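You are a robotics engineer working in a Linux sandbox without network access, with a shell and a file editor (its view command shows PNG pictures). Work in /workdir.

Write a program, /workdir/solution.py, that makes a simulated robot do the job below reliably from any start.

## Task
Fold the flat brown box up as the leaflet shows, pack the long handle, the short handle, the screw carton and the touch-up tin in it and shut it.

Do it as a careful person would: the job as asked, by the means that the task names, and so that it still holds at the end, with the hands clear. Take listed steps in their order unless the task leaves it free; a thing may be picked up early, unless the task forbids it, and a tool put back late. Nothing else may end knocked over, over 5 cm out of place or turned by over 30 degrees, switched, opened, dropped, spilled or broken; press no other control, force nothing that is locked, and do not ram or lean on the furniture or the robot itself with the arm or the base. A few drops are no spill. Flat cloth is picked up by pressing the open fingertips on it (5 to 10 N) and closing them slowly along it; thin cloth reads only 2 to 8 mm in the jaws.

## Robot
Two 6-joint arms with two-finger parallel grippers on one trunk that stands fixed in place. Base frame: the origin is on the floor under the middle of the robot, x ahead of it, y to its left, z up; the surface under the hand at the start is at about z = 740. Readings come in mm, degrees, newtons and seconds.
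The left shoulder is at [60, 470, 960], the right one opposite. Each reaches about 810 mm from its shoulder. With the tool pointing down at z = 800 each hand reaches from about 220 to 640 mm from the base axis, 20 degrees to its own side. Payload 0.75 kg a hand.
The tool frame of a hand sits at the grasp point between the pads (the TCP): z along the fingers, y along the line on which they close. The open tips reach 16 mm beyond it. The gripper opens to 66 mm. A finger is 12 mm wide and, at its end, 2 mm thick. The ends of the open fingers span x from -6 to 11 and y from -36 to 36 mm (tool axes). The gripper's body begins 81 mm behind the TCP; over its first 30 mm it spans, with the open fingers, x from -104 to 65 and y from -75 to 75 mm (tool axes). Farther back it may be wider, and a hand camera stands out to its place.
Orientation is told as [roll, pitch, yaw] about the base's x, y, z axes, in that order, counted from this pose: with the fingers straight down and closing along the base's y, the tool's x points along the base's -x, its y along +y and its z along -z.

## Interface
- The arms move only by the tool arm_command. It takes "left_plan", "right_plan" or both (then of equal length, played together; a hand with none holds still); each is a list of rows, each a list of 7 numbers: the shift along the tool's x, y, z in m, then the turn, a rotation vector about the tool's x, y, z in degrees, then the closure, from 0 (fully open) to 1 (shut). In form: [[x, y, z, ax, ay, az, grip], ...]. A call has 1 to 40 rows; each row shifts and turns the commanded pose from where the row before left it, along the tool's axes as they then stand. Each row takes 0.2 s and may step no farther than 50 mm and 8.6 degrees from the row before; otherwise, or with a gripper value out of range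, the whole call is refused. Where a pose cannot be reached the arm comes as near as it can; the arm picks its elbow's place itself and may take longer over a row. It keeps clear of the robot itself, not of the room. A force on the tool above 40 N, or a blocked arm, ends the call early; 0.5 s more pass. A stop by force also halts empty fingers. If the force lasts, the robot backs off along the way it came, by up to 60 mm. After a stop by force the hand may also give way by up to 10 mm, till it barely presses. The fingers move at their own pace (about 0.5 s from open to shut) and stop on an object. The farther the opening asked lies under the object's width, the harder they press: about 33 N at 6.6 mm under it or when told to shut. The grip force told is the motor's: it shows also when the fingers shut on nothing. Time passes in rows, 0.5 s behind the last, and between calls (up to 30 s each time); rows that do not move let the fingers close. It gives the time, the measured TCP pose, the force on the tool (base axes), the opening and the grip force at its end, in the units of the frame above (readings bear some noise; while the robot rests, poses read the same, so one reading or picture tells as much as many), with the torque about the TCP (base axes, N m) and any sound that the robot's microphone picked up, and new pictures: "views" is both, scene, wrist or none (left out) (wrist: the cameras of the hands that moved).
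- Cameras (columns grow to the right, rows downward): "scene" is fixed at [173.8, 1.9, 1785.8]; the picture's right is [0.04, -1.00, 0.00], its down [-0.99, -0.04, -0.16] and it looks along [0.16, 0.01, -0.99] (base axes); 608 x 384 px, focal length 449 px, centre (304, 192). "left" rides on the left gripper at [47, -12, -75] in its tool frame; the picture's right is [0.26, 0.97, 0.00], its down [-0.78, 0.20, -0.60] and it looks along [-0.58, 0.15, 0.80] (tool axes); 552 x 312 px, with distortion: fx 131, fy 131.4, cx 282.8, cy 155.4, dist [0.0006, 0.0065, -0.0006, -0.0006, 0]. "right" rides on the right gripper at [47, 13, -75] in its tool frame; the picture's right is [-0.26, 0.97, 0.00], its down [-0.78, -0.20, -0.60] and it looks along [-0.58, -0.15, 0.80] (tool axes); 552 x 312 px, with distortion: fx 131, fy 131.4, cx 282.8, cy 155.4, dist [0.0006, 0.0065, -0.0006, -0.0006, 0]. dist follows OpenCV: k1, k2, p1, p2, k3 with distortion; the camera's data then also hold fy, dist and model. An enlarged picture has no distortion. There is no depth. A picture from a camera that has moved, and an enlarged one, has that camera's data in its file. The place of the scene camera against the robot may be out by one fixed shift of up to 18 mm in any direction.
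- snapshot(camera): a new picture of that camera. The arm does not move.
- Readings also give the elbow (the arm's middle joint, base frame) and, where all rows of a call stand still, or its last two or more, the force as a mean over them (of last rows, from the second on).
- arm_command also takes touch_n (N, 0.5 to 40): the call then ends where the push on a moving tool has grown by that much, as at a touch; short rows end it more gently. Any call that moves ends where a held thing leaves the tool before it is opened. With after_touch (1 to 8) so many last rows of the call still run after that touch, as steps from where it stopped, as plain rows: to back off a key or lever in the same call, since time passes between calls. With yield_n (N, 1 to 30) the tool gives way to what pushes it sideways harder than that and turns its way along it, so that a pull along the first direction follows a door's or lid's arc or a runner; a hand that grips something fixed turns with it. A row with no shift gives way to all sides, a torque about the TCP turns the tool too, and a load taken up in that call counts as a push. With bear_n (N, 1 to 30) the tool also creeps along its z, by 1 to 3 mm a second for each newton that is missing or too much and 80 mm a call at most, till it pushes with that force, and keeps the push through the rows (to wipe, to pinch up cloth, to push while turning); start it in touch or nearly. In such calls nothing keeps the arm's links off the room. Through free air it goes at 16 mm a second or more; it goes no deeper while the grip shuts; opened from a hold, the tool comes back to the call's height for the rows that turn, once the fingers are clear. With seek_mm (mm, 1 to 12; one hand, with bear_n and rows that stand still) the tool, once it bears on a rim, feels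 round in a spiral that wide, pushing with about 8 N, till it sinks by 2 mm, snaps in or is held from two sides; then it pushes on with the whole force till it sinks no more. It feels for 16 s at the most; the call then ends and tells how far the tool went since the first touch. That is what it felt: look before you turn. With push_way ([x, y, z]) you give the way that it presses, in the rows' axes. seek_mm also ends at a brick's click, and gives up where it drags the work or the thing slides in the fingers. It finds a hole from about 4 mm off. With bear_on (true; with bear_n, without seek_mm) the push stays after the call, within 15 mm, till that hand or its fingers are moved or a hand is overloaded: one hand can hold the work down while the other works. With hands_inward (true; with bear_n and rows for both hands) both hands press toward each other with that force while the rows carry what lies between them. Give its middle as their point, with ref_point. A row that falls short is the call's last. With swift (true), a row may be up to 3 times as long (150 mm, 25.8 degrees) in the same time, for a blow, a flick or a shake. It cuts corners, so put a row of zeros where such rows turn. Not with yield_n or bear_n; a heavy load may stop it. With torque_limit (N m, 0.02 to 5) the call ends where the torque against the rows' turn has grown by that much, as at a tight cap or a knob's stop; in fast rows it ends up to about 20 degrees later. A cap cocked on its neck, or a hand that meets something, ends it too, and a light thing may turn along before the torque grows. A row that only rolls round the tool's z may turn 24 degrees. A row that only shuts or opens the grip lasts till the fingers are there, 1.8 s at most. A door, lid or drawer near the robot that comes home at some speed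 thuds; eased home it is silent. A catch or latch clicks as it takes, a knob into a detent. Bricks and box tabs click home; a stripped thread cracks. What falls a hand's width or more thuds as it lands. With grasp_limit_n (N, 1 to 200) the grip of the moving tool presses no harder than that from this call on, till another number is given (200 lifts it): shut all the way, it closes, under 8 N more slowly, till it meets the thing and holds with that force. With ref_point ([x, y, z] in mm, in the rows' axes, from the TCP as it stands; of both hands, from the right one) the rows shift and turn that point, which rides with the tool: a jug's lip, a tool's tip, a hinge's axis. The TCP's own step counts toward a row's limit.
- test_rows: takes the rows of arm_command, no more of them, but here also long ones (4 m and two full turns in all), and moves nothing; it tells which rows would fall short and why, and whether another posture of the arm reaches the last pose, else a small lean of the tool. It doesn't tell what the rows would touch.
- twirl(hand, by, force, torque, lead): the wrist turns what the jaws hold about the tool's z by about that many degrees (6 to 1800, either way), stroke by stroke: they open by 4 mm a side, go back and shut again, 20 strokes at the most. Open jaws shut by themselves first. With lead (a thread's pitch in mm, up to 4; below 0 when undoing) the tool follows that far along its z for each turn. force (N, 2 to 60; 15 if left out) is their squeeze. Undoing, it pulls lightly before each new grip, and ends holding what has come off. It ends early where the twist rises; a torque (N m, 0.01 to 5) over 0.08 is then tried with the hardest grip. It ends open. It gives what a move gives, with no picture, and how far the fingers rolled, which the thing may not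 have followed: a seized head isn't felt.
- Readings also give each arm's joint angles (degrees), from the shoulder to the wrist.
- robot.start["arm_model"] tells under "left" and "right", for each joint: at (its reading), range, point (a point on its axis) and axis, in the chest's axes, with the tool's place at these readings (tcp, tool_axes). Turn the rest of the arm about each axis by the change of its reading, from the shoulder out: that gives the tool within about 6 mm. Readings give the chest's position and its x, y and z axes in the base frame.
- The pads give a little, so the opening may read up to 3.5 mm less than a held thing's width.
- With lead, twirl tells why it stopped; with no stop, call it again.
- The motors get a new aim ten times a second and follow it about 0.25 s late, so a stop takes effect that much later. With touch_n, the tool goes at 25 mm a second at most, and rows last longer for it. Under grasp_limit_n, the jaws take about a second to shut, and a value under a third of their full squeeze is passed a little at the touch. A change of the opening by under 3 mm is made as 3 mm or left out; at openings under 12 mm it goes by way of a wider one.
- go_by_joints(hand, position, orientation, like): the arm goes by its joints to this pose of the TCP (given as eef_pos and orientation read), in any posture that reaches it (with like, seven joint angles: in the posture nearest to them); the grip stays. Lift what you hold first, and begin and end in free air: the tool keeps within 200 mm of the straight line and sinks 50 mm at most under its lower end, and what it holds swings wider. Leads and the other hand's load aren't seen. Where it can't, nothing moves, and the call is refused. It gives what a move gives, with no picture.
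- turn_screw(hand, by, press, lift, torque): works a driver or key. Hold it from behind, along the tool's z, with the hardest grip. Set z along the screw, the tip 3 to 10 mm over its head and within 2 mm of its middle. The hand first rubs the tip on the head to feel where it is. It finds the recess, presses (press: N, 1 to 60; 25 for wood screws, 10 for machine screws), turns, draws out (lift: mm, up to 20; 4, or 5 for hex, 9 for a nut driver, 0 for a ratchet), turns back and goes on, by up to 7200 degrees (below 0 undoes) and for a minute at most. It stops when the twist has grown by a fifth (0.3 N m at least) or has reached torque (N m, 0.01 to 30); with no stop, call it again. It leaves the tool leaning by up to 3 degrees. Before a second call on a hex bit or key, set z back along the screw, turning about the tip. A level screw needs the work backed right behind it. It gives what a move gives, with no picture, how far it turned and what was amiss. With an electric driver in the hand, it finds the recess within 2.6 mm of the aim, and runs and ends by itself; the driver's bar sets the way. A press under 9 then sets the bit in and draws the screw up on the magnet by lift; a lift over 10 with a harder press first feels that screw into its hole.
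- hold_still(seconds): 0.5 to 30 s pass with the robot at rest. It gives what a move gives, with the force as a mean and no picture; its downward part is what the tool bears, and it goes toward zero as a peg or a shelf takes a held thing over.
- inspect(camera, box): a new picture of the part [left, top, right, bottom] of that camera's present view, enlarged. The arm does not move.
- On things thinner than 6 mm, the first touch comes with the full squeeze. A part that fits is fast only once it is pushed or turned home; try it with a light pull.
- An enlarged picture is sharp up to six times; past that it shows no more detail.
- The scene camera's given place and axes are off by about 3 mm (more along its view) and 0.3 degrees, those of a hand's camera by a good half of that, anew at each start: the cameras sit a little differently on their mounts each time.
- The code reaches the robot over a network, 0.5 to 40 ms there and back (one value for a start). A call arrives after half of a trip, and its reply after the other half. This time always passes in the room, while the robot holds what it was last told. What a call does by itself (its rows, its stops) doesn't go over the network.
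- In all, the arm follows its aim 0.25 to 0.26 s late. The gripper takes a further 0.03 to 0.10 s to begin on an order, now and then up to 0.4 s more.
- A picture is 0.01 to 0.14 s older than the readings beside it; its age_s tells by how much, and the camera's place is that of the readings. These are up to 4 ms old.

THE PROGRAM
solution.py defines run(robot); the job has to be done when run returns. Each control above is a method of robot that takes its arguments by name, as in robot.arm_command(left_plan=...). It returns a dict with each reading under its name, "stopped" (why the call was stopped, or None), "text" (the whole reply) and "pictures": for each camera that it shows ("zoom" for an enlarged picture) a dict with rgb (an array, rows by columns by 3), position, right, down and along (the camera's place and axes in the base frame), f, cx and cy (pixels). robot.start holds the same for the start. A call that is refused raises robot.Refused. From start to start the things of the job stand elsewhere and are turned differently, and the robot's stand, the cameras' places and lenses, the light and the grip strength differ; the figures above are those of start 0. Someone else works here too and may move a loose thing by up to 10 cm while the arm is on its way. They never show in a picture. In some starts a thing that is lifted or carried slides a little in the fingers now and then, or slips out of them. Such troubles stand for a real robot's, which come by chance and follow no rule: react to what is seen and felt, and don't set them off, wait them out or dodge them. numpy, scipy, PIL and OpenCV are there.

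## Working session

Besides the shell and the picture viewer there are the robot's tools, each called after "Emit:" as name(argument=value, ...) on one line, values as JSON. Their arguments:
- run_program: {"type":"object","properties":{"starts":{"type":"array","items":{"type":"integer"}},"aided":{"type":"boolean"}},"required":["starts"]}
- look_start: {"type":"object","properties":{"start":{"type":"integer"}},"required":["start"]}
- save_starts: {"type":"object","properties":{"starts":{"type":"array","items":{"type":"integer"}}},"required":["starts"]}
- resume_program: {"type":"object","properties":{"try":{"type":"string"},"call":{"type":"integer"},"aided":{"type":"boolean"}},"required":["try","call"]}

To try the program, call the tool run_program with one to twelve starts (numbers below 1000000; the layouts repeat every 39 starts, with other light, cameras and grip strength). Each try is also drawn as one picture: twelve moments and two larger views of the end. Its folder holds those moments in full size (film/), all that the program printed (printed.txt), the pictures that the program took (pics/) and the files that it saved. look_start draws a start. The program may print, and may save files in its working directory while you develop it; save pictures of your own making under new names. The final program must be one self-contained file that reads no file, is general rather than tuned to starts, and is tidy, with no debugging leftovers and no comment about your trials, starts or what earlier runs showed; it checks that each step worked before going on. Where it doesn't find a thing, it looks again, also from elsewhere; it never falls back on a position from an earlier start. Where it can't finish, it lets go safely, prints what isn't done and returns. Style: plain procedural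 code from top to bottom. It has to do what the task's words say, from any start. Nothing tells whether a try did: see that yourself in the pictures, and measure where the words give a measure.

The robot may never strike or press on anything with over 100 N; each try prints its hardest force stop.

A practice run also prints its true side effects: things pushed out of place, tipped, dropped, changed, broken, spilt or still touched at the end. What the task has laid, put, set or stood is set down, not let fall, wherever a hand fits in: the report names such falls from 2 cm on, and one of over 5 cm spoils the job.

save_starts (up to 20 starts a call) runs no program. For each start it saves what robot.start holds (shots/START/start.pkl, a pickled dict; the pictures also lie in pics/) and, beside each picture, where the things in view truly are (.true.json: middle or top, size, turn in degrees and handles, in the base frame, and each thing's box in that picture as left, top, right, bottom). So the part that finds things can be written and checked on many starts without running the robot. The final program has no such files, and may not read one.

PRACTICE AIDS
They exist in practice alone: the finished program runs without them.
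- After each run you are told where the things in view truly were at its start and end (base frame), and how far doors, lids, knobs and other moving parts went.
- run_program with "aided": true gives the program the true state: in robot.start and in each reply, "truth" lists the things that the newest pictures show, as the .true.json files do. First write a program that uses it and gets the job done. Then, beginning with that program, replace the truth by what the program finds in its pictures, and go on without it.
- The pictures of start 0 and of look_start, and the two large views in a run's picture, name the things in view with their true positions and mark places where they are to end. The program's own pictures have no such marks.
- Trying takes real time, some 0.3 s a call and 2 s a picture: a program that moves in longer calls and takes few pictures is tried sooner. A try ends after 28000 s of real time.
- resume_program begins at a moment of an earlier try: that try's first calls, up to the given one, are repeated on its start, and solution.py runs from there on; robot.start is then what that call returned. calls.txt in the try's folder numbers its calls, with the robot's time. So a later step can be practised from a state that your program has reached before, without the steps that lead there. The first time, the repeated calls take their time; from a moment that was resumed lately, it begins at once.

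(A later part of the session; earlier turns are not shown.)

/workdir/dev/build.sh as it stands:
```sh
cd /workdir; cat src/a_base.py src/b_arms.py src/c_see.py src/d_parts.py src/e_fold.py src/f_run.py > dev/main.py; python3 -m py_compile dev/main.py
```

```bash
cd /workdir; cat src/e_fold.py
```

```text
# ---------------------------------------------------------------- placing the box

# For each kind of work: the best y for the box; how far from its middle the hands work toward the trunk, and between
# which v; how far the table has to back it there; and how far the sides and the wings reach toward the leaflet.
NEEDS = {'near side': (30, 114, (30, 30), 132, 158, 146), 'far side': (30, 100, (30, 30), 105, 160, 192),
         'ears': (30, 108, (-90, 110), 105, 150, 146), 'tray': (-50, 121, (20, 225), 132, 110, 146)}


def drawback(place, work):
    """How badly a place suits this work: the box should lie clear of the trunk, the table's edge and the leaflet."""
    best_y, inward, ends, backed, side, wing = NEEDS[work]
    x, y, yaw = place
    u, v, _ = relative(place, placed(state['leaflet'], np.linspace(LEAFLET[0], LEAFLET[2], 85))).T
    reach = np.interp(v, [-200, -150, 150, 190, 300, 360], [105, side, side, 146, wing, wing - 50])
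    on_leaflet = (reach - u)[(v > -200) & (v < 360)].max(initial=0)
    nearest = placed(place, [(-inward, end, 0) for end in ends])[:, 0].min()
    too_near = max(0, state['trunk'] - nearest, state['edge'] + backed - inward - nearest)
    awkward = max(x - 398, .3 * (386 - x), 0) + .4 * abs(y - best_y) + abs(yaw) * (.6 + .06 * abs(yaw))
    return 1.5 * on_leaflet + 4 * too_near + awkward


def work_place(work):
    places = [(x, NEEDS[work][0], yaw) for x in range(356, 431, 2) for yaw in range(-12, 13)]
    return np.array(min(places, key=lambda place: drawback(place, work)), float)


def fingertip(hand, place, spot, push):
    """A waypoint for the shut fingertips at a spot on the box, leaning toward the shoulder as far as needed."""
    point = placed(place, spot)
    bearing = np.degrees(np.arctan2(*(point - shoulder(hand))[1::-1]))
    lean = np.degrees(np.arcsin(np.clip((np.linalg.norm((point - shoulder(hand))[:2]) - 560) / 216, .15, .75)))
    rotation = rot(z=bearing) @ rot(y=-lean) @ DOWN
    return waypoint(point - [0, 0, TABLE], rotation, 0, 0, push, place=(0, 0, 0))


def slide_blank(goal):
    """Press the box down with a fingertip of each hand and slide it to the goal."""
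    start, spots = box['place'], {}
    for hand, v in (('left', 240), ('right', -115 if box['angles']['front wall'] < 5 else -35)):
        u = min(range(-80, 81, 10), key=lambda u: abs(placed(start, [u, v, 0])[0] - 370) + abs(u) / 4)
        spots[hand] = np.array([u, v, 3.0])

    def both(place, rise=0, press=0, drag=0):
        ways = {}
        for hand, spot in spots.items():
            travel = placed(goal, spot) - placed(start, spot)
            push = drag * travel / max(np.linalg.norm(travel), 5) - [0, 0, press]
            ways[hand] = fingertip(hand, place, spot + [0, 0, rise], push)
        return ways

    def follow(points, **options):
        go([point['left'] for point in points], [point['right'] for point in points], **options)

    follow([both(start, 80), both(start, 30), both(start, 8)], step=20, turn=8)
    follow([both(start), both(start, 0, 8)], step=3)
    follow([both(start + (goal - start) * share, 0, 8, 4) for share in [*np.linspace(0, 1, 6), 1, 1, 1]], step=8)
    follow([both(goal, 0, 4), both(goal), both(goal, 15), both(goal, 70)], step=15)
    box['place'] = goal


def front_wall_grip(gap, rise=0, push=(0, 0, 0)):
    return along([0, -88, 22 + rise], gap=gap, push=push)


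def take_front_wall():
    """Grip the front wall lightly: a hard pinch works its tabs out of their slots."""
    go(right=[front_wall_grip(44, 60), front_wall_grip(44)] + [front_wall_grip(0)] * 4, step=15, grasp_limit_n=14)


def leave_front_wall():
    go(right=[front_wall_grip(0)] * 2 + [front_wall_grip(44)] * 2 + [front_wall_grip(44, 60)], step=12)


def carry_tray(goal):
    """Take the folded tray by its front wall and slide it to the goal."""
    take_front_wall()
    box['place'] = goal
    leave_front_wall()


# ---------------------------------------------------------------- sides and wings

def crease_near_side():
    """The right hand holds the near side down while a left fingertip lifts the opposite edge of the flat box."""
    def hold(rise, push=(0, 0, 0)):
        return across('right', [-110, 30, 3 + rise], 2, 28, push=push)

    def edge(angle, away=0, rise=0, push=(0, 0, 0)):
        (c, s), length = cos_sin(angle), 250.2 + away
        return across('left', [length * c + 1.5 * s - 101.5, 30, 1.5 + length * s - 1.5 * c + rise], 5 - .8 * angle, 28,
                      1, 66, push)

    def lift(angle, force):
        c, s = cos_sin(angle)
        return edge(angle, push=force * np.array([-c - .29 * s, 0, .29 * c - s]))

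    firm = hold(0, (5, 0, -16))
    go([edge(0, 5, 70), edge(0, 5, 8)], [hold(70), hold(8)], step=15)
    go([edge(0, 5), edge(0, 5, push=(0, 0, -3)), edge(0, push=(-7, 0, -2))],
       [hold(0), hold(0, (4, 0, -16)), firm], step=3)
    go([lift(angle, 7) for angle in [*np.linspace(0, 46, 14)[1:], *[46] * 10]], [firm], step=10)
    shares = np.linspace(1, 0, 7)[1:]
    lowering = [lift(22 + 24 * share, 1 + 6 * share) for share in shares]
    easing = [hold(0, (5 * share, 0, -8 - 8 * share)) for share in shares]
    go(lowering + [edge(22, 15), edge(22, 15), edge(10, 15, 30), edge(10, 15, 70)],
       easing + [hold(0, (0, 0, -6)), hold(10), hold(50)], step=15)
    box['angles']['near side'] = 21


def tip_up(grip, hold):
    """Tip the box up by a wall and lower it again, while the other hand holds a panel down.

    grip(angle, gap, rise) and hold(rise, press) give the waypoints of the two hands.
    """
    angles = np.linspace(0, 56, 12)
    up, down = angles[1:], angles[-2::-1]
    easing = [hold(np.interp(angle, [0, 25], [14, 3]), np.interp(angle, [20, 40], [0, 1])) for angle in down]
    return [([grip(0, 44, 70), grip(0, 44, 35), grip(0, 44)], [hold(70), hold(8), hold(0)]),
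            ([grip(0, 44), grip(0), grip(0)], [hold(0, 1)]),
            ([grip(angle) for angle in up] + [grip(56)] * 8, [hold(4 * cos_sin(angle)[1], 1) for angle in up]),
            ([grip(angle) for angle in down] + [grip(0), grip(0, 40), grip(0, 40, 70)],
             easing + [hold(20), hold(60), hold(70)])]


def crease_sideways(s, kind):
    """The left hand holds a side or a wing down while the right tips the box up by the opposite side wall."""
    hinge, v, lean, grip_v = {'side': (101.5, 30, 28, 30), 'wing': (97, 225, 20, 20)}[kind]

    def hold(rise, press=0):
        return across('left', [s * (hinge + 9), v, 3 + rise], 4 * s, lean, push=(0, 0, -9 * press))

    def grip(angle, gap=0, rise=0):
        c, k = cos_sin(angle)
        return across('right', [s * (103 - 204.5 * c + 20 * k), grip_v, 204.5 * k + 20 * c + rise],
                      s * max(.7 * angle, 5 * s), gap=gap)

    for gripping, holding in tip_up(grip, hold):
        go(holding, gripping, step=12)
    box['angles'][f'{END[s]} {kind}'] = 21


def fold_over(s, kind):
    """Fold a creased side or wing as far inward as it goes, while the other hand anchors the box."""
    hinge, length, v = {'side': (101.5, 47.2, 30), 'wing': (97, 39.3, 200)}[kind]
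    pusher, holder = ('right', 'left') if s < 0 else ('left', 'right')

    def pad(angle, away=0, rise=0, force=0):
        (c, k), below = cos_sin(angle), np.interp(angle, [45, 90], [8, 12])
        radius, drop = (length, below) if angle < 90 else (length - below, 0)
        point = [s * (hinge + radius * c + 1.5 * k + away), v, max(radius * k + 1.5 - 1.5 * c - drop, 5) + rise]
        c, k = cos_sin(max(angle - 90, 0))
        lean = np.interp(angle, [25, 70], [5, 28]) if s < 0 else 28     # upright, the gripper passes over the trunk
        return across(pusher, point, -s * np.interp(angle, [90, 150], [2, -20]), lean, s, 66,
                      (-s * force * c, 0, -force * k))

    def anchor(against=0, rise=0, press=16):
        if s < 0:
            return across(holder, [hinge + 8.5, v, 3 + rise], 0, 28, push=(-.6 * against, 0, -press))
        return across(holder, [-hinge, v, 16 + rise], 5, 28, gap=0 if press else 44,
                      push=(.55 * against, 0, -press / 2))

    go(**{pusher: [pad(16, 9, 70), pad(16, 9, 8)], holder: [anchor(0, 70, 0), anchor(0, 8, 0)]}, step=15)
    go(**{pusher: [pad(16, 9), pad(16, 9), pad(16, 2)], holder: [anchor(0, 0, 0), anchor()]}, step=3)
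    force = 8
    for start, end in ((16, 40), (40, 65), (65, 100), (100, 140), (140, 178)):
        angles = np.linspace(start, end, 6)
        go(**{pusher: [pad(angle, force=force) for angle in angles],
              holder: [anchor(force * cos_sin(max(angle - 90, 0))[0]) for angle in angles]}, step=4)
        c, k = cos_sin(max(end - 90, 0))
        force = np.clip(force + .6 * lag_of(pusher) @ [s * c, 0, k], 3, 14)
    go(**{pusher: [pad(180, force=10)] * 12, holder: [anchor()]})
    go(**{pusher: [pad(angle) for angle in np.linspace(165, 85, 6)]}, step=8)
    go(**{pusher: [pad(85, 20), pad(85, 20, 60)], holder: [anchor(0, 0, 0), anchor(0, 70, 0)]}, step=10)
    box['angles'][f'{END[s]} {kind}'] = 84 if kind == 'side' else 96


def floor_hold(hand, u, v, rise, press=0):
    return along([u, v, 3 + rise], 30 * SIDE[hand], push=(0, 0, -press))


# ---------------------------------------------------------------- ears and front wall

def fold_ear(s, which):
    """Sweep an ear inward with one open finger, low down, while the other hand holds the floor."""
    e, pusher, holder = (-1, 'right', 'left') if which == 'front' else (1, 'left', 'right')

    def pad(angle, rise=0, force=0, away=0, inward=0):
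        (c, k), radius = cos_sin(angle), np.interp(angle, [80, 120], [38, 42]) - inward
        behind = np.interp(angle, [0, 90, 130, 170], [2, 7, 8, 10])
        point = [s * (102 - radius * k + behind * c + away), e * (93 + radius * c + behind * k),
                 np.interp(angle, [80, 120], [8, 28]) + rise]
        return across(pusher, point, s * min(angle / 6, 5), 24, s, 66, (-s * c * force, -e * k * force, 0))

    holding = [floor_hold(holder, -35 * s, -5 * e, *step) for step in ((70,), (8,), (3,), (0,), (0, 16))]
    go(**{pusher: [pad(0, rise, away=17, inward=46) for rise in (70, 45, 0)], holder: holding[:3]}, step=15)
    go(**{holder: holding[3:]}, step=3)
    angles = [*np.linspace(0, 90, 9)[1:], *np.linspace(90, 162, 9)]
    go(**{pusher: [pad(0, away=8, inward=30), pad(0)] + [pad(angle, force=2.5) for angle in angles]}, step=6)
    go(**{pusher: [pad(163, force=2)] * 8 + [pad(150), pad(130), pad(110), pad(100, 45)]}, step=8)
    go(**{holder: holding[3::-1]}, step=15)
    box['angles'][f'{END[s]} {which} ear'] = 88


def pinch_back_ear(s):
    """Pinch a back ear flat against its side, so that it stays out of the back wall's way."""
    def jaws(v, inward, outward, rise=0):
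        middle = s * (101.5 + (outward - inward) / 2)
        return across('left', [middle, v, 16 + rise], -3, 24, gap=max(0, inward + outward))

    holding = [floor_hold('right', -35 * s, -5, *step) for step in ((70,), (8,), (3,), (0,), (0, 16))]
    go([jaws(118, 36, 18, 70), jaws(118, 36, 18, 50)], holding, step=12)
    sweep = [jaws(118, 36, 18), jaws(95, 36, 18), jaws(80, 34, 16), jaws(67, 26, 11), jaws(57, 15, 6)]
    go(sweep + [jaws(55, 1, -1)] * 12, step=8)
    go(sweep[:1:-1] + [jaws(85, 34, 16, 55)], step=10, rubbing=True)
    go(right=holding[3::-1], step=15)
    box['angles'].update({f'{END[s]} side': 88, f'{END[s]} back ear': 93})


def crease_front():
    """The right hand holds the front wall down while the left tips the box up by its near side."""
    def hold(rise, press=0):
        return floor_hold('right', 0, -101, rise, 14 * press)

    def grip(angle, gap=0, rise=0):
        c, k = cos_sin(angle)
        return across('left', [-104, 120 * c - 21 * k - 88, 120 * k + 21 * c + rise], -3, 35 - angle / 2, gap=gap)

    for gripping, holding in tip_up(grip, hold):
        go(gripping, holding, step=12)
    box['angles']['front wall'] = 22


def roll_front():
    """Push the front wall up, roll the inner wall over the ears, pinch it home and press its tabs into their slots.

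    Meanwhile the left hand holds the far side upright, which stops the wall from being pushed in over the floor.
    """
    def hold(press=0, against=0, gap=0, rise=0):
        return across('left', [101.5, 36 + .4 * rise, 16 + rise], -3, 28, gap=gap, push=(0, -against, -press))

    def inner_pad(v, z, tilt, gap, push=(0, 0, 0)):
        return along([56, v, z], -tilt, 1, gap, push)

    def raising(angle, away=0, rise=0, force=0):
        c, s = cos_sin(angle)
        return inner_pad(-93.5 - 100.3 * c - 1.5 * s - away, 100.3 * s - 8.5 - 1.5 * c + rise,
                         np.interp(angle, [20, 90], [22, 12]), np.interp(angle, [55, 90], [0, 44]), (0, force, 0))

    def backing(angle, away=0, rise=0, force=0):
        c, s = cos_sin(angle)
        return along([56, -93 - 39 * c - away, 39 * s + rise], -70, -1, 66, (0, force, 0))

    def rolling(slope):
        """The pad on the inner wall, when that points this far below the level."""
        (c, s), (top_c, top_s) = cos_sin(slope), cos_sin(np.interp(slope, [-90, -10], [5, 50]))
        v = -91.5 + 6.3 * top_s + 37.5 * c + np.interp(slope, [-90, 0, 90], [-3.5, 0, 1.5])
        z = 49.5 + 6.3 * top_c - 37.5 * s + 1.5 * c
        force = np.interp(slope, [-90, -50, 0, 25, 60], [4.5, 6, 6.5, 5.5, 0])
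        if sprung and slope < 8:
            tilt = np.degrees(np.arctan2(z - 39, v + 93))
            return inner_pad(v, z, tilt, np.hypot(z - 39, v + 93), (0, np.interp(slope, [-30, 8], [4, 2]), -force * c))
        gap = max(44 * (slope < 0), v + np.interp(slope, [0, 12], [102, 92]))
        return inner_pad(v, z, np.interp(slope, [30, 70], [12, 0]), gap, (0, -force * min(s, 0), -force * c))

    def pinch(tilt=0, press=0, z=14):
        return along([56, -88, z], tilt, push=(0, 0, -press))

    def ridge(rise, press=0):
        return across('left', [-72, -83, 53 + rise], -13, 22, push=(0, 0, -press))

    # Half rolled, the wall is too limp to be pushed up by its edge; then the outer finger backs it.
    stands, bend = box['angles']['front wall'], box['angles']['wall top'] + box['angles']['inner wall']
    sprung = stands + 1.5 * bend > 90
    lift, start, away, slope = (backing, min(stands, 50), 35, -60) if sprung else (raising, 14, 10, -90)
    state['clicks'] = 0
    go([hold(gap=44, rise=rise) for rise in (70, 35, 0)], [lift(start, away, rise) for rise in (60, 10, 0)],
       step=15, grasp_limit_n=200)
    go([hold(gap=44), hold(), hold(), hold(12)], [lift(start, 8), lift(start, 3)], step=3)
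    go([hold(12, 2)], [lift(angle, force=4) for angle in np.linspace(start, 90, 11)], step=6)
    for last in (-40, -15, 0, 15, 30, 45, 60, 90):
        if slope < last:
            go([hold(12, 5 * (last < 0))], [rolling(at) for at in np.linspace(slope, last, 6)], step=5, rubbing=True)
            box['angles'].update({'front wall': 52, 'wall top': 25 + .25 * last, 'inner wall': 25 + .25 * last})
            slope = last
        if lag_of('right')[2] > 27:
            raise Trouble('the inner wall does not go down')
    go(right=[pinch()] * 5, step=5, rubbing=True)
    for _ in range(8):      # if the tabs stick on the floor, working the jaws like a ratchet lifts them
        if gap_of('right') > 11 and not state['clicks']:
            go(right=[pinch(8, z=6)] * 3 + [pinch(4, z=18)] + [pinch(4 - gap_of('right'), z=18)] * 4 + [pinch()],
               turn=3, rubbing=True)
    if not 6.5 < gap_of('right') < 22 and not state['clicks']:
        raise Trouble('the inner wall does not lie against the ears')
    go([hold(), hold(gap=40), hold(gap=40), hold(gap=40, rise=60),
        across('left', [-15, 45, 75], -8), ridge(35), ridge(5)], step=15, rubbing=True)
    for press in (16, 20, 22, 22):
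        if not state['clicks']:
            go([ridge(2)], [pinch(-5), pinch(), pinch(), pinch()], turn=3, rubbing=True, grasp_limit_n=200)
            go([ridge(0), ridge(0, 8), ridge(0, 8)] + [ridge(0, press)] * 4, [pinch()] * 3 + [pinch(0, 8)],
               step=3, rubbing=True, grasp_limit_n=14)
        for tilts, limit in (((-6, -6), 14), ((-6, -6, -6, 0, 6, 6, 6), 200), ((0, 0, 0), 14)):
            if not state['clicks']:     # the ratchet worked the other way drags the inner wall down
                go([ridge(0, press - 2)], [pinch(tilt, 6) for tilt in tilts], turn=3, rubbing=True, grasp_limit_n=limit)
    if state['clicks']:
        box['angles'].update(ROLLED)
    go([ridge(0), ridge(30), ridge(70)], [pinch()], rubbing=True)
    go(right=[stay('right', 50), stay('right', 50), stay('right', 50, rise=70)])


def seat_front():
    """Press the front wall's ridge down, so that the tabs sit deep in their slots."""
    def ridge(rise, press=0):
        return across('right', [0, -89, 52 + rise], 0, 4, push=(0, 0, -press))

    go(right=[ridge(50), ridge(6)], turn=8)
    go(right=[ridge(0, press) for press in (0, 12, 18, 22) for _ in range(5)], step=3)
    go(right=[ridge(0), ridge(60)], step=15)


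# ---------------------------------------------------------------- flap and lid

def fold_flap():
    """The right hand tips the box so that the flap comes off the table; the left takes it and bends it up."""
    def wall(tip):
        c, k = cos_sin(tip)
        return along([0, 5 * c - 22 * k - 93, 5 * k + 22 * c], -tip)

    def flap(tip, angle, gap=0, away=0, push=(0, 0, 0)):
        (c, k), (flap_c, flap_k) = cos_sin(.92 * tip), cos_sin(angle)
        return along([0, 404.7 * c - 93 + (11 + away) * flap_c, 404.7 * k + 1.5 + (11 + away) * flap_k], 90 - angle,
                     gap=gap, push=push)

    go([along([0, 330, 184], 30, gap=66)], grasp_limit_n=200)
    take_front_wall()
    go([along([0, 400, 184], 45, gap=66), flap(16, 30, 66, 60)], [wall(8), wall(16)], step=20)
    go([flap(16, 30, 66)] * 2 + [flap(16, 30)] * 3, step=10)
    tips = np.linspace(16, 0, 7)[1:]
    go([flap(tip, 75 - tip * 45 / 16) for tip in tips], [wall(tip) for tip in tips], step=10)
    go([flap(0, angle, push=(0, 0, -3)) for angle in (90, 110, 130, 130, 130, 130, 130)])
    go([flap(0, 105), flap(0, 80), flap(0, 78, 30), flap(0, 78, 30), flap(0, 78, 30, 60)], step=12)
    leave_front_wall()
    box['angles']['flap'] = 67


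def on_lid(back, lid, distance, height):
    """The point (u = 0) at this distance from the lid's hinge and height over its inner face's plane."""
    (back_c, back_s), (c, s) = cos_sin(back), cos_sin(back + lid)
    return np.array([0, 91.5 + 48 * back_c + distance * c - height * s, 1.5 + 48 * back_s + distance * s + height * c])


def crease_lid():
    """Lift the lid by a wing, so that it stays high enough for a finger to get under it."""
    def wing(angle, gap=0, away=0):
        point = on_lid(.85 * angle, .15 * angle, 95, 18 + away) + [-95, 0, 0]
        return across('left', point, 5, 25 - .7 * angle, gap=gap)

    take_front_wall()
    go([wing(0, 40, 70), wing(0, 40), wing(0, 40)], step=15)
    go([wing(0)] * 9, [front_wall_grip(0, push=(0, 0, -6))], grasp_limit_n=15)
    go([wing(angle) for angle in [*np.linspace(0, 78, 14)[1:], *[78] * 12]], step=12)
    go([wing(65), wing(50), wing(38), wing(32, 30), wing(32, 30), wing(32, 30, 60)], step=12, grasp_limit_n=200)
    leave_front_wall()
    box['angles']['back wall'] = 22


def raise_lid():
    """Get a finger behind the lid, push the back wall upright and bend the lid over until it hangs above the tray."""
    def behind(back, lid, distance, away=0):
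        point = on_lid(back, lid, distance, -1.5 - away)
        return along([0, point[1], max(point[2], 50)], np.interp(back + lid, [30, 90, 150], [72, 42, 50]))

    back, lid = box['angles']['back wall'], box['angles']['lid']
    take_front_wall()
    go([along([0, 360, 220], 30, gap=0), behind(back, lid, 225, 35), behind(back, lid, 148, 25)], step=20)
    go([behind(back + (90 - back) * share, lid + 10 * share, np.interp(share, [.4, 1], [148, 95]))
        for share in np.linspace(0, 1, 11)], [front_wall_grip(0, push=(0, 0, -6))], step=10)
    go(right=[front_wall_grip(40), front_wall_grip(40), front_wall_grip(40, 40), along([0, -130, 70], -25, gap=40),
              along([0, -104, 12], -35), along([0, -97, 12], -35)], step=15)
    go([behind(90, angle, 85) for angle in np.linspace(min(lid + 12, 60), 60, 9)], step=8)
    if lag_of('left')[2] > 15:
        raise Trouble('the lid does not go down')


def tuck_flap():
    """With one right finger on the lid and the other pushing the flap in, shut the lid; the left backs the box."""
    def jaws(ajar, inward, gap, tilt, against=0, press=0, rise=0):
        return along(on_lid(90, 90 - ajar, 172.2 - inward, -1.5) + [0, 0, rise], tilt, 1, gap, (0, against, -press))

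    def backing(away, z=38, against=0):
        return along([0, 94 + away, z], 25, push=(0, -against, 0))

    go(right=[along([0, -125, 20], -30), along([0, -125, 150], -10, gap=66), jaws(32, 28, 66, -4, rise=22),
              jaws(32, 28, 66, -4, rise=3), jaws(23, 28, 66, -4)], step=12)
    go([along([0, 45, 125], 45), backing(14, 90), backing(14), backing(2), backing(0)], step=12)
    go(right=[jaws(18, 28, 66, -4)], step=5)
    force = 7
    go([backing(0, against=force)], [jaws(18, 46, 44, -4, force)] * 2, step=3, rubbing=True)
    force = np.clip(force - lag_of('right')[1], 2, 14)
    go([backing(0, against=force)], [jaws(18, 46, 44, -4, force)] * 3 + [jaws(8, 46, 44, -14, force, 2)] * 4,
       step=3, rubbing=True)
    go([backing(0, against=1)], [jaws(7, 46, 66, -6, 0, 3)] * 2, step=3, rubbing=True)
    go([backing(0, against=3)], [jaws(0, 46, 66, 0, 0, press) for press in (3, 10, 16) for _ in range(3)],
       step=5, rubbing=True)
    go([backing(6)], [jaws(0, 46, 66, 0), jaws(0, 46, 66, 0, rise=15)], step=5, rubbing=True)
    go([backing(15, 90), backing(60, 160)], [jaws(0, 46, 66, 0, rise=70)], rubbing=True)


def shut_lid():
    raise_lid()
    tuck_flap()
    box['angles'].update({'back wall': 90, 'lid': 90, 'flap': 88, 'near wing': 90, 'far wing': 90})
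```

```bash
cd /workdir; cat src/f_run.py; cat dev/brief.sh; cat dev/sol.sh; ls runs | tail -20; df -h /workdir | tail -1
```

```text
# ---------------------------------------------------------------- the job

def attempt(action, arguments=(), changed=()):
    """Do something to the box, come clear of it whatever happens and look at it. Tells if the moves ran through."""
    smooth = True
    try:
        action(*arguments)
    except Trouble as trouble:
        print(f'{action.__name__}: {trouble}')
        state['trunk'] += 7 * (str(trouble) == TRUNK)
        smooth = False
        let_go()
    look_at_box(*changed)
    return smooth


def bring_box():
    """Slide the box to a place that suits the present work, unless it is seen to lie well enough."""
    work = state['work']
    for slack in (17, 27, 40):
        goal = work_place(work)
        if drawback(box['place'], work) < drawback(goal, work) + slack:
            return
        attempt(carry_tray if box['angles']['front wall'] > LATCHED else slide_blank, [goal])


def fold(panel, least, action, *arguments, carrying=(), leeway=0):
    """Repeat an action until the panel is seen to stand at this angle or more; carrying names others that it bends.

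    A panel in shadow can look flatter than it is, so after each repeat it may fall short by another leeway.
    """
    for repeat in range(6):
        if box['angles'][panel] >= least - leeway * max(repeat - 1, 0):
            return
        bring_box()
        attempt(action, arguments, [panel, *carrying])
    if box['angles'][panel] < least - leeway * 5:
        raise Trouble(f'the {panel} stays at {box["angles"][panel]:.0f} degrees')


def raise_panel(s, kind):
    """Crease a side or a wing unless it is well on its way, and fold it over. A mere crease hardly shows."""
    panel = f'{END[s]} {kind}'
    if box['angles'][panel] < 48:
        smooth = attempt(*((crease_near_side, []) if panel == 'near side' else (crease_sideways, [s, kind])), [panel])
        if not smooth and box['angles'][panel] < 10:
            return
        bring_box()
    fold_over(s, kind)


def begin(robot):
    state.clear()
    state.update(robot=robot, reply=robot.start, scene=told_pose(robot.start['pictures']['scene']), adrift=False,
                 clicks=0, balks=0, failed=[], work='near side', trunk=256)
    box.update(place=np.zeros(3), angles=dict.fromkeys(PANELS, 0.0))
    packed.clear()
    for hand in SIDE:
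        position, rotation = forward(hand, read_joints(hand))
        axes, eye = told_pose(robot.start['pictures'][hand])
        arms[hand] = {'offsets': np.zeros(6), 'gap': 66,
                      'camera axes': rotation.T @ axes, 'camera': (eye - position) @ rotation}
        come_to_rest(hand, read_joints(hand), (position, rotation))


def get_ready():
    for hand, s in SIDE.items():
        swing(hand, np.array([300, s * 450, 1000.0]), rot(z=-s * 90) @ DOWN)
    if not any(calibrate(higher) for higher in (40, 0, 20)):
        raise Trouble('the cameras could not be calibrated on the flat box')
    survey()
    places = [work_place(work) + [0, 80 * (work == 'tray'), 0] for work in NEEDS]
    clear_the_way(swept([box['place'], places[0]]) | swept(places))
    look_at_box()
    bring_box()
    if not calibrate():
        calibrate()
    look_at_box()


def fold_sides():
    for s, end in END.items():
        state['work'] = f'{end} side'
        fold(f'{end} side', 74, raise_panel, s, 'side', leeway=4)


def fold_ears():
    """Fold each ear in, and once more if it is seen to stick out when all are done."""
    state['work'] = 'ears'
    for first_round in (True, False):
        for which in ('front', 'back'):
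            for s, end in END.items():
                if first_round:
                    box['angles'][f'{end} {which} ear'] = 0
                fold(f'{end} {which} ear', 45, fold_ear, s, which)


def latch_front():
    """Roll the front wall over unless it is seen to stand, and press it home. Handling can make it spring open."""
    fold('front wall', LATCHED, roll_front, carrying=('wall top', 'inner wall'))
    attempt(seat_front)


def fold_front():
    fold('front wall', 12, crease_front)
    latch_front()
    for s in END:
        attempt(pinch_back_ear, [s])


def fold_wings():
    state['work'] = 'tray'
    for s, end in END.items():
        fold(f'{end} wing', 80, raise_panel, s, 'wing', leeway=4)


def fold_lid_flap():
    latch_front()
    fold('flap', 45, fold_flap)
    latch_front()


def pack_parts():
    """Pack the parts one by one, until each is seen in its slot. One that slips is taken up again where it fell."""
    survey()
    for _ in range(3):
        if len(packed) < len(PARTS):
            for name in PARTS:
                for _ in range(4):
                    if name not in packed and parts[name] is not None:
                        bring_box()
                        if box['angles']['front wall'] < LATCHED:
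                            latch_front()
                        shift_part(name, footprint(box_at(box['place'], box['angles']), 45), into_box=True)
            survey()
    missing = [name for name, place in parts.items() if name not in packed and (place is None or not in_tray(place))]
    if missing:
        raise Trouble('could not pack the ' + ' and the '.join(missing))


def shut_box():
    for _ in range(5):
        bring_box()
        creased = box['angles']['back wall'] + box['angles']['lid'] > 14
        attempt(shut_lid if creased else crease_lid, [], ['back wall', 'lid'])
        if box['angles']['back wall'] + box['angles']['lid'] > 168:
            return
    raise Trouble('the lid does not stay shut')


JOB = (('getting the flat box into place', get_ready), ('folding the sides up', fold_sides),
       ('folding the ears in', fold_ears), ('rolling the front wall over', fold_front),
       ('folding the wings up', fold_wings), ('folding the flap up', fold_lid_flap),
       ('packing the parts', pack_parts), ('shutting the lid', shut_box))


def run(robot):
    begin(robot)
    for number, (_, stage) in enumerate(JOB):
        try:
            stage()
        except (Trouble, robot.Refused) as trouble:
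            let_go()
            print(f'Stopped: {trouble}. Not done: ' + ', '.join(task for task, _ in JOB[number:]) + '.')
            return
    print('The box is folded, packed and shut.')
#!/bin/sh
# brief.sh NNN : troubles and low confidences of a batch
for d in /workdir/runs/$1_start*; do echo "== ${d##*/}"; grep '^#!' $d/out.txt | grep -v 'held thing left' | sed 's/ [lL]\[.*\]g[0-9/]* / /; s/; the commanded.*//' | cut -c1-170; grep '^# ' $d/out.txt | awk '$3=="look_at_box" && $NF<0.85 {printf "%s:%s ",$2,$NF} END{print ""}'; done
#!/bin/sh
# usage: sol.sh "python statements" [resume-ck]
R=None; [ -n "$2" ] && R="'/workdir/$2'"
sh /workdir/dev/build.sh
cat > /workdir/solution.py <<EOT
import sys; sys.path.insert(0,'/workdir/dev')
from harness import *
def run(robot):
    m,P=setup(robot,resume=$R)
    def job():
        $1
    guarded(m,job)
EOT
102_start281
102_start294
103_start243
103_start244
103_start245
103_start246
103_start247
103_start249
103_start250
103_start251
104_start244
104_start250
104_start282
104_start290
105_start244
105_start250
105_start272
105_start283
105_start286
105_start320
/dev/vda        252G   22G   60G  27% /
```

```bash
cd /workdir; sh dev/sol.sh "m.run(P)"; cat solution.py
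```

```text
import sys; sys.path.insert(0,'/workdir/dev')
from harness import *
def run(robot):
    m,P=setup(robot,resume=None)
    def job():
        m.run(P)
    guarded(m,job)
```

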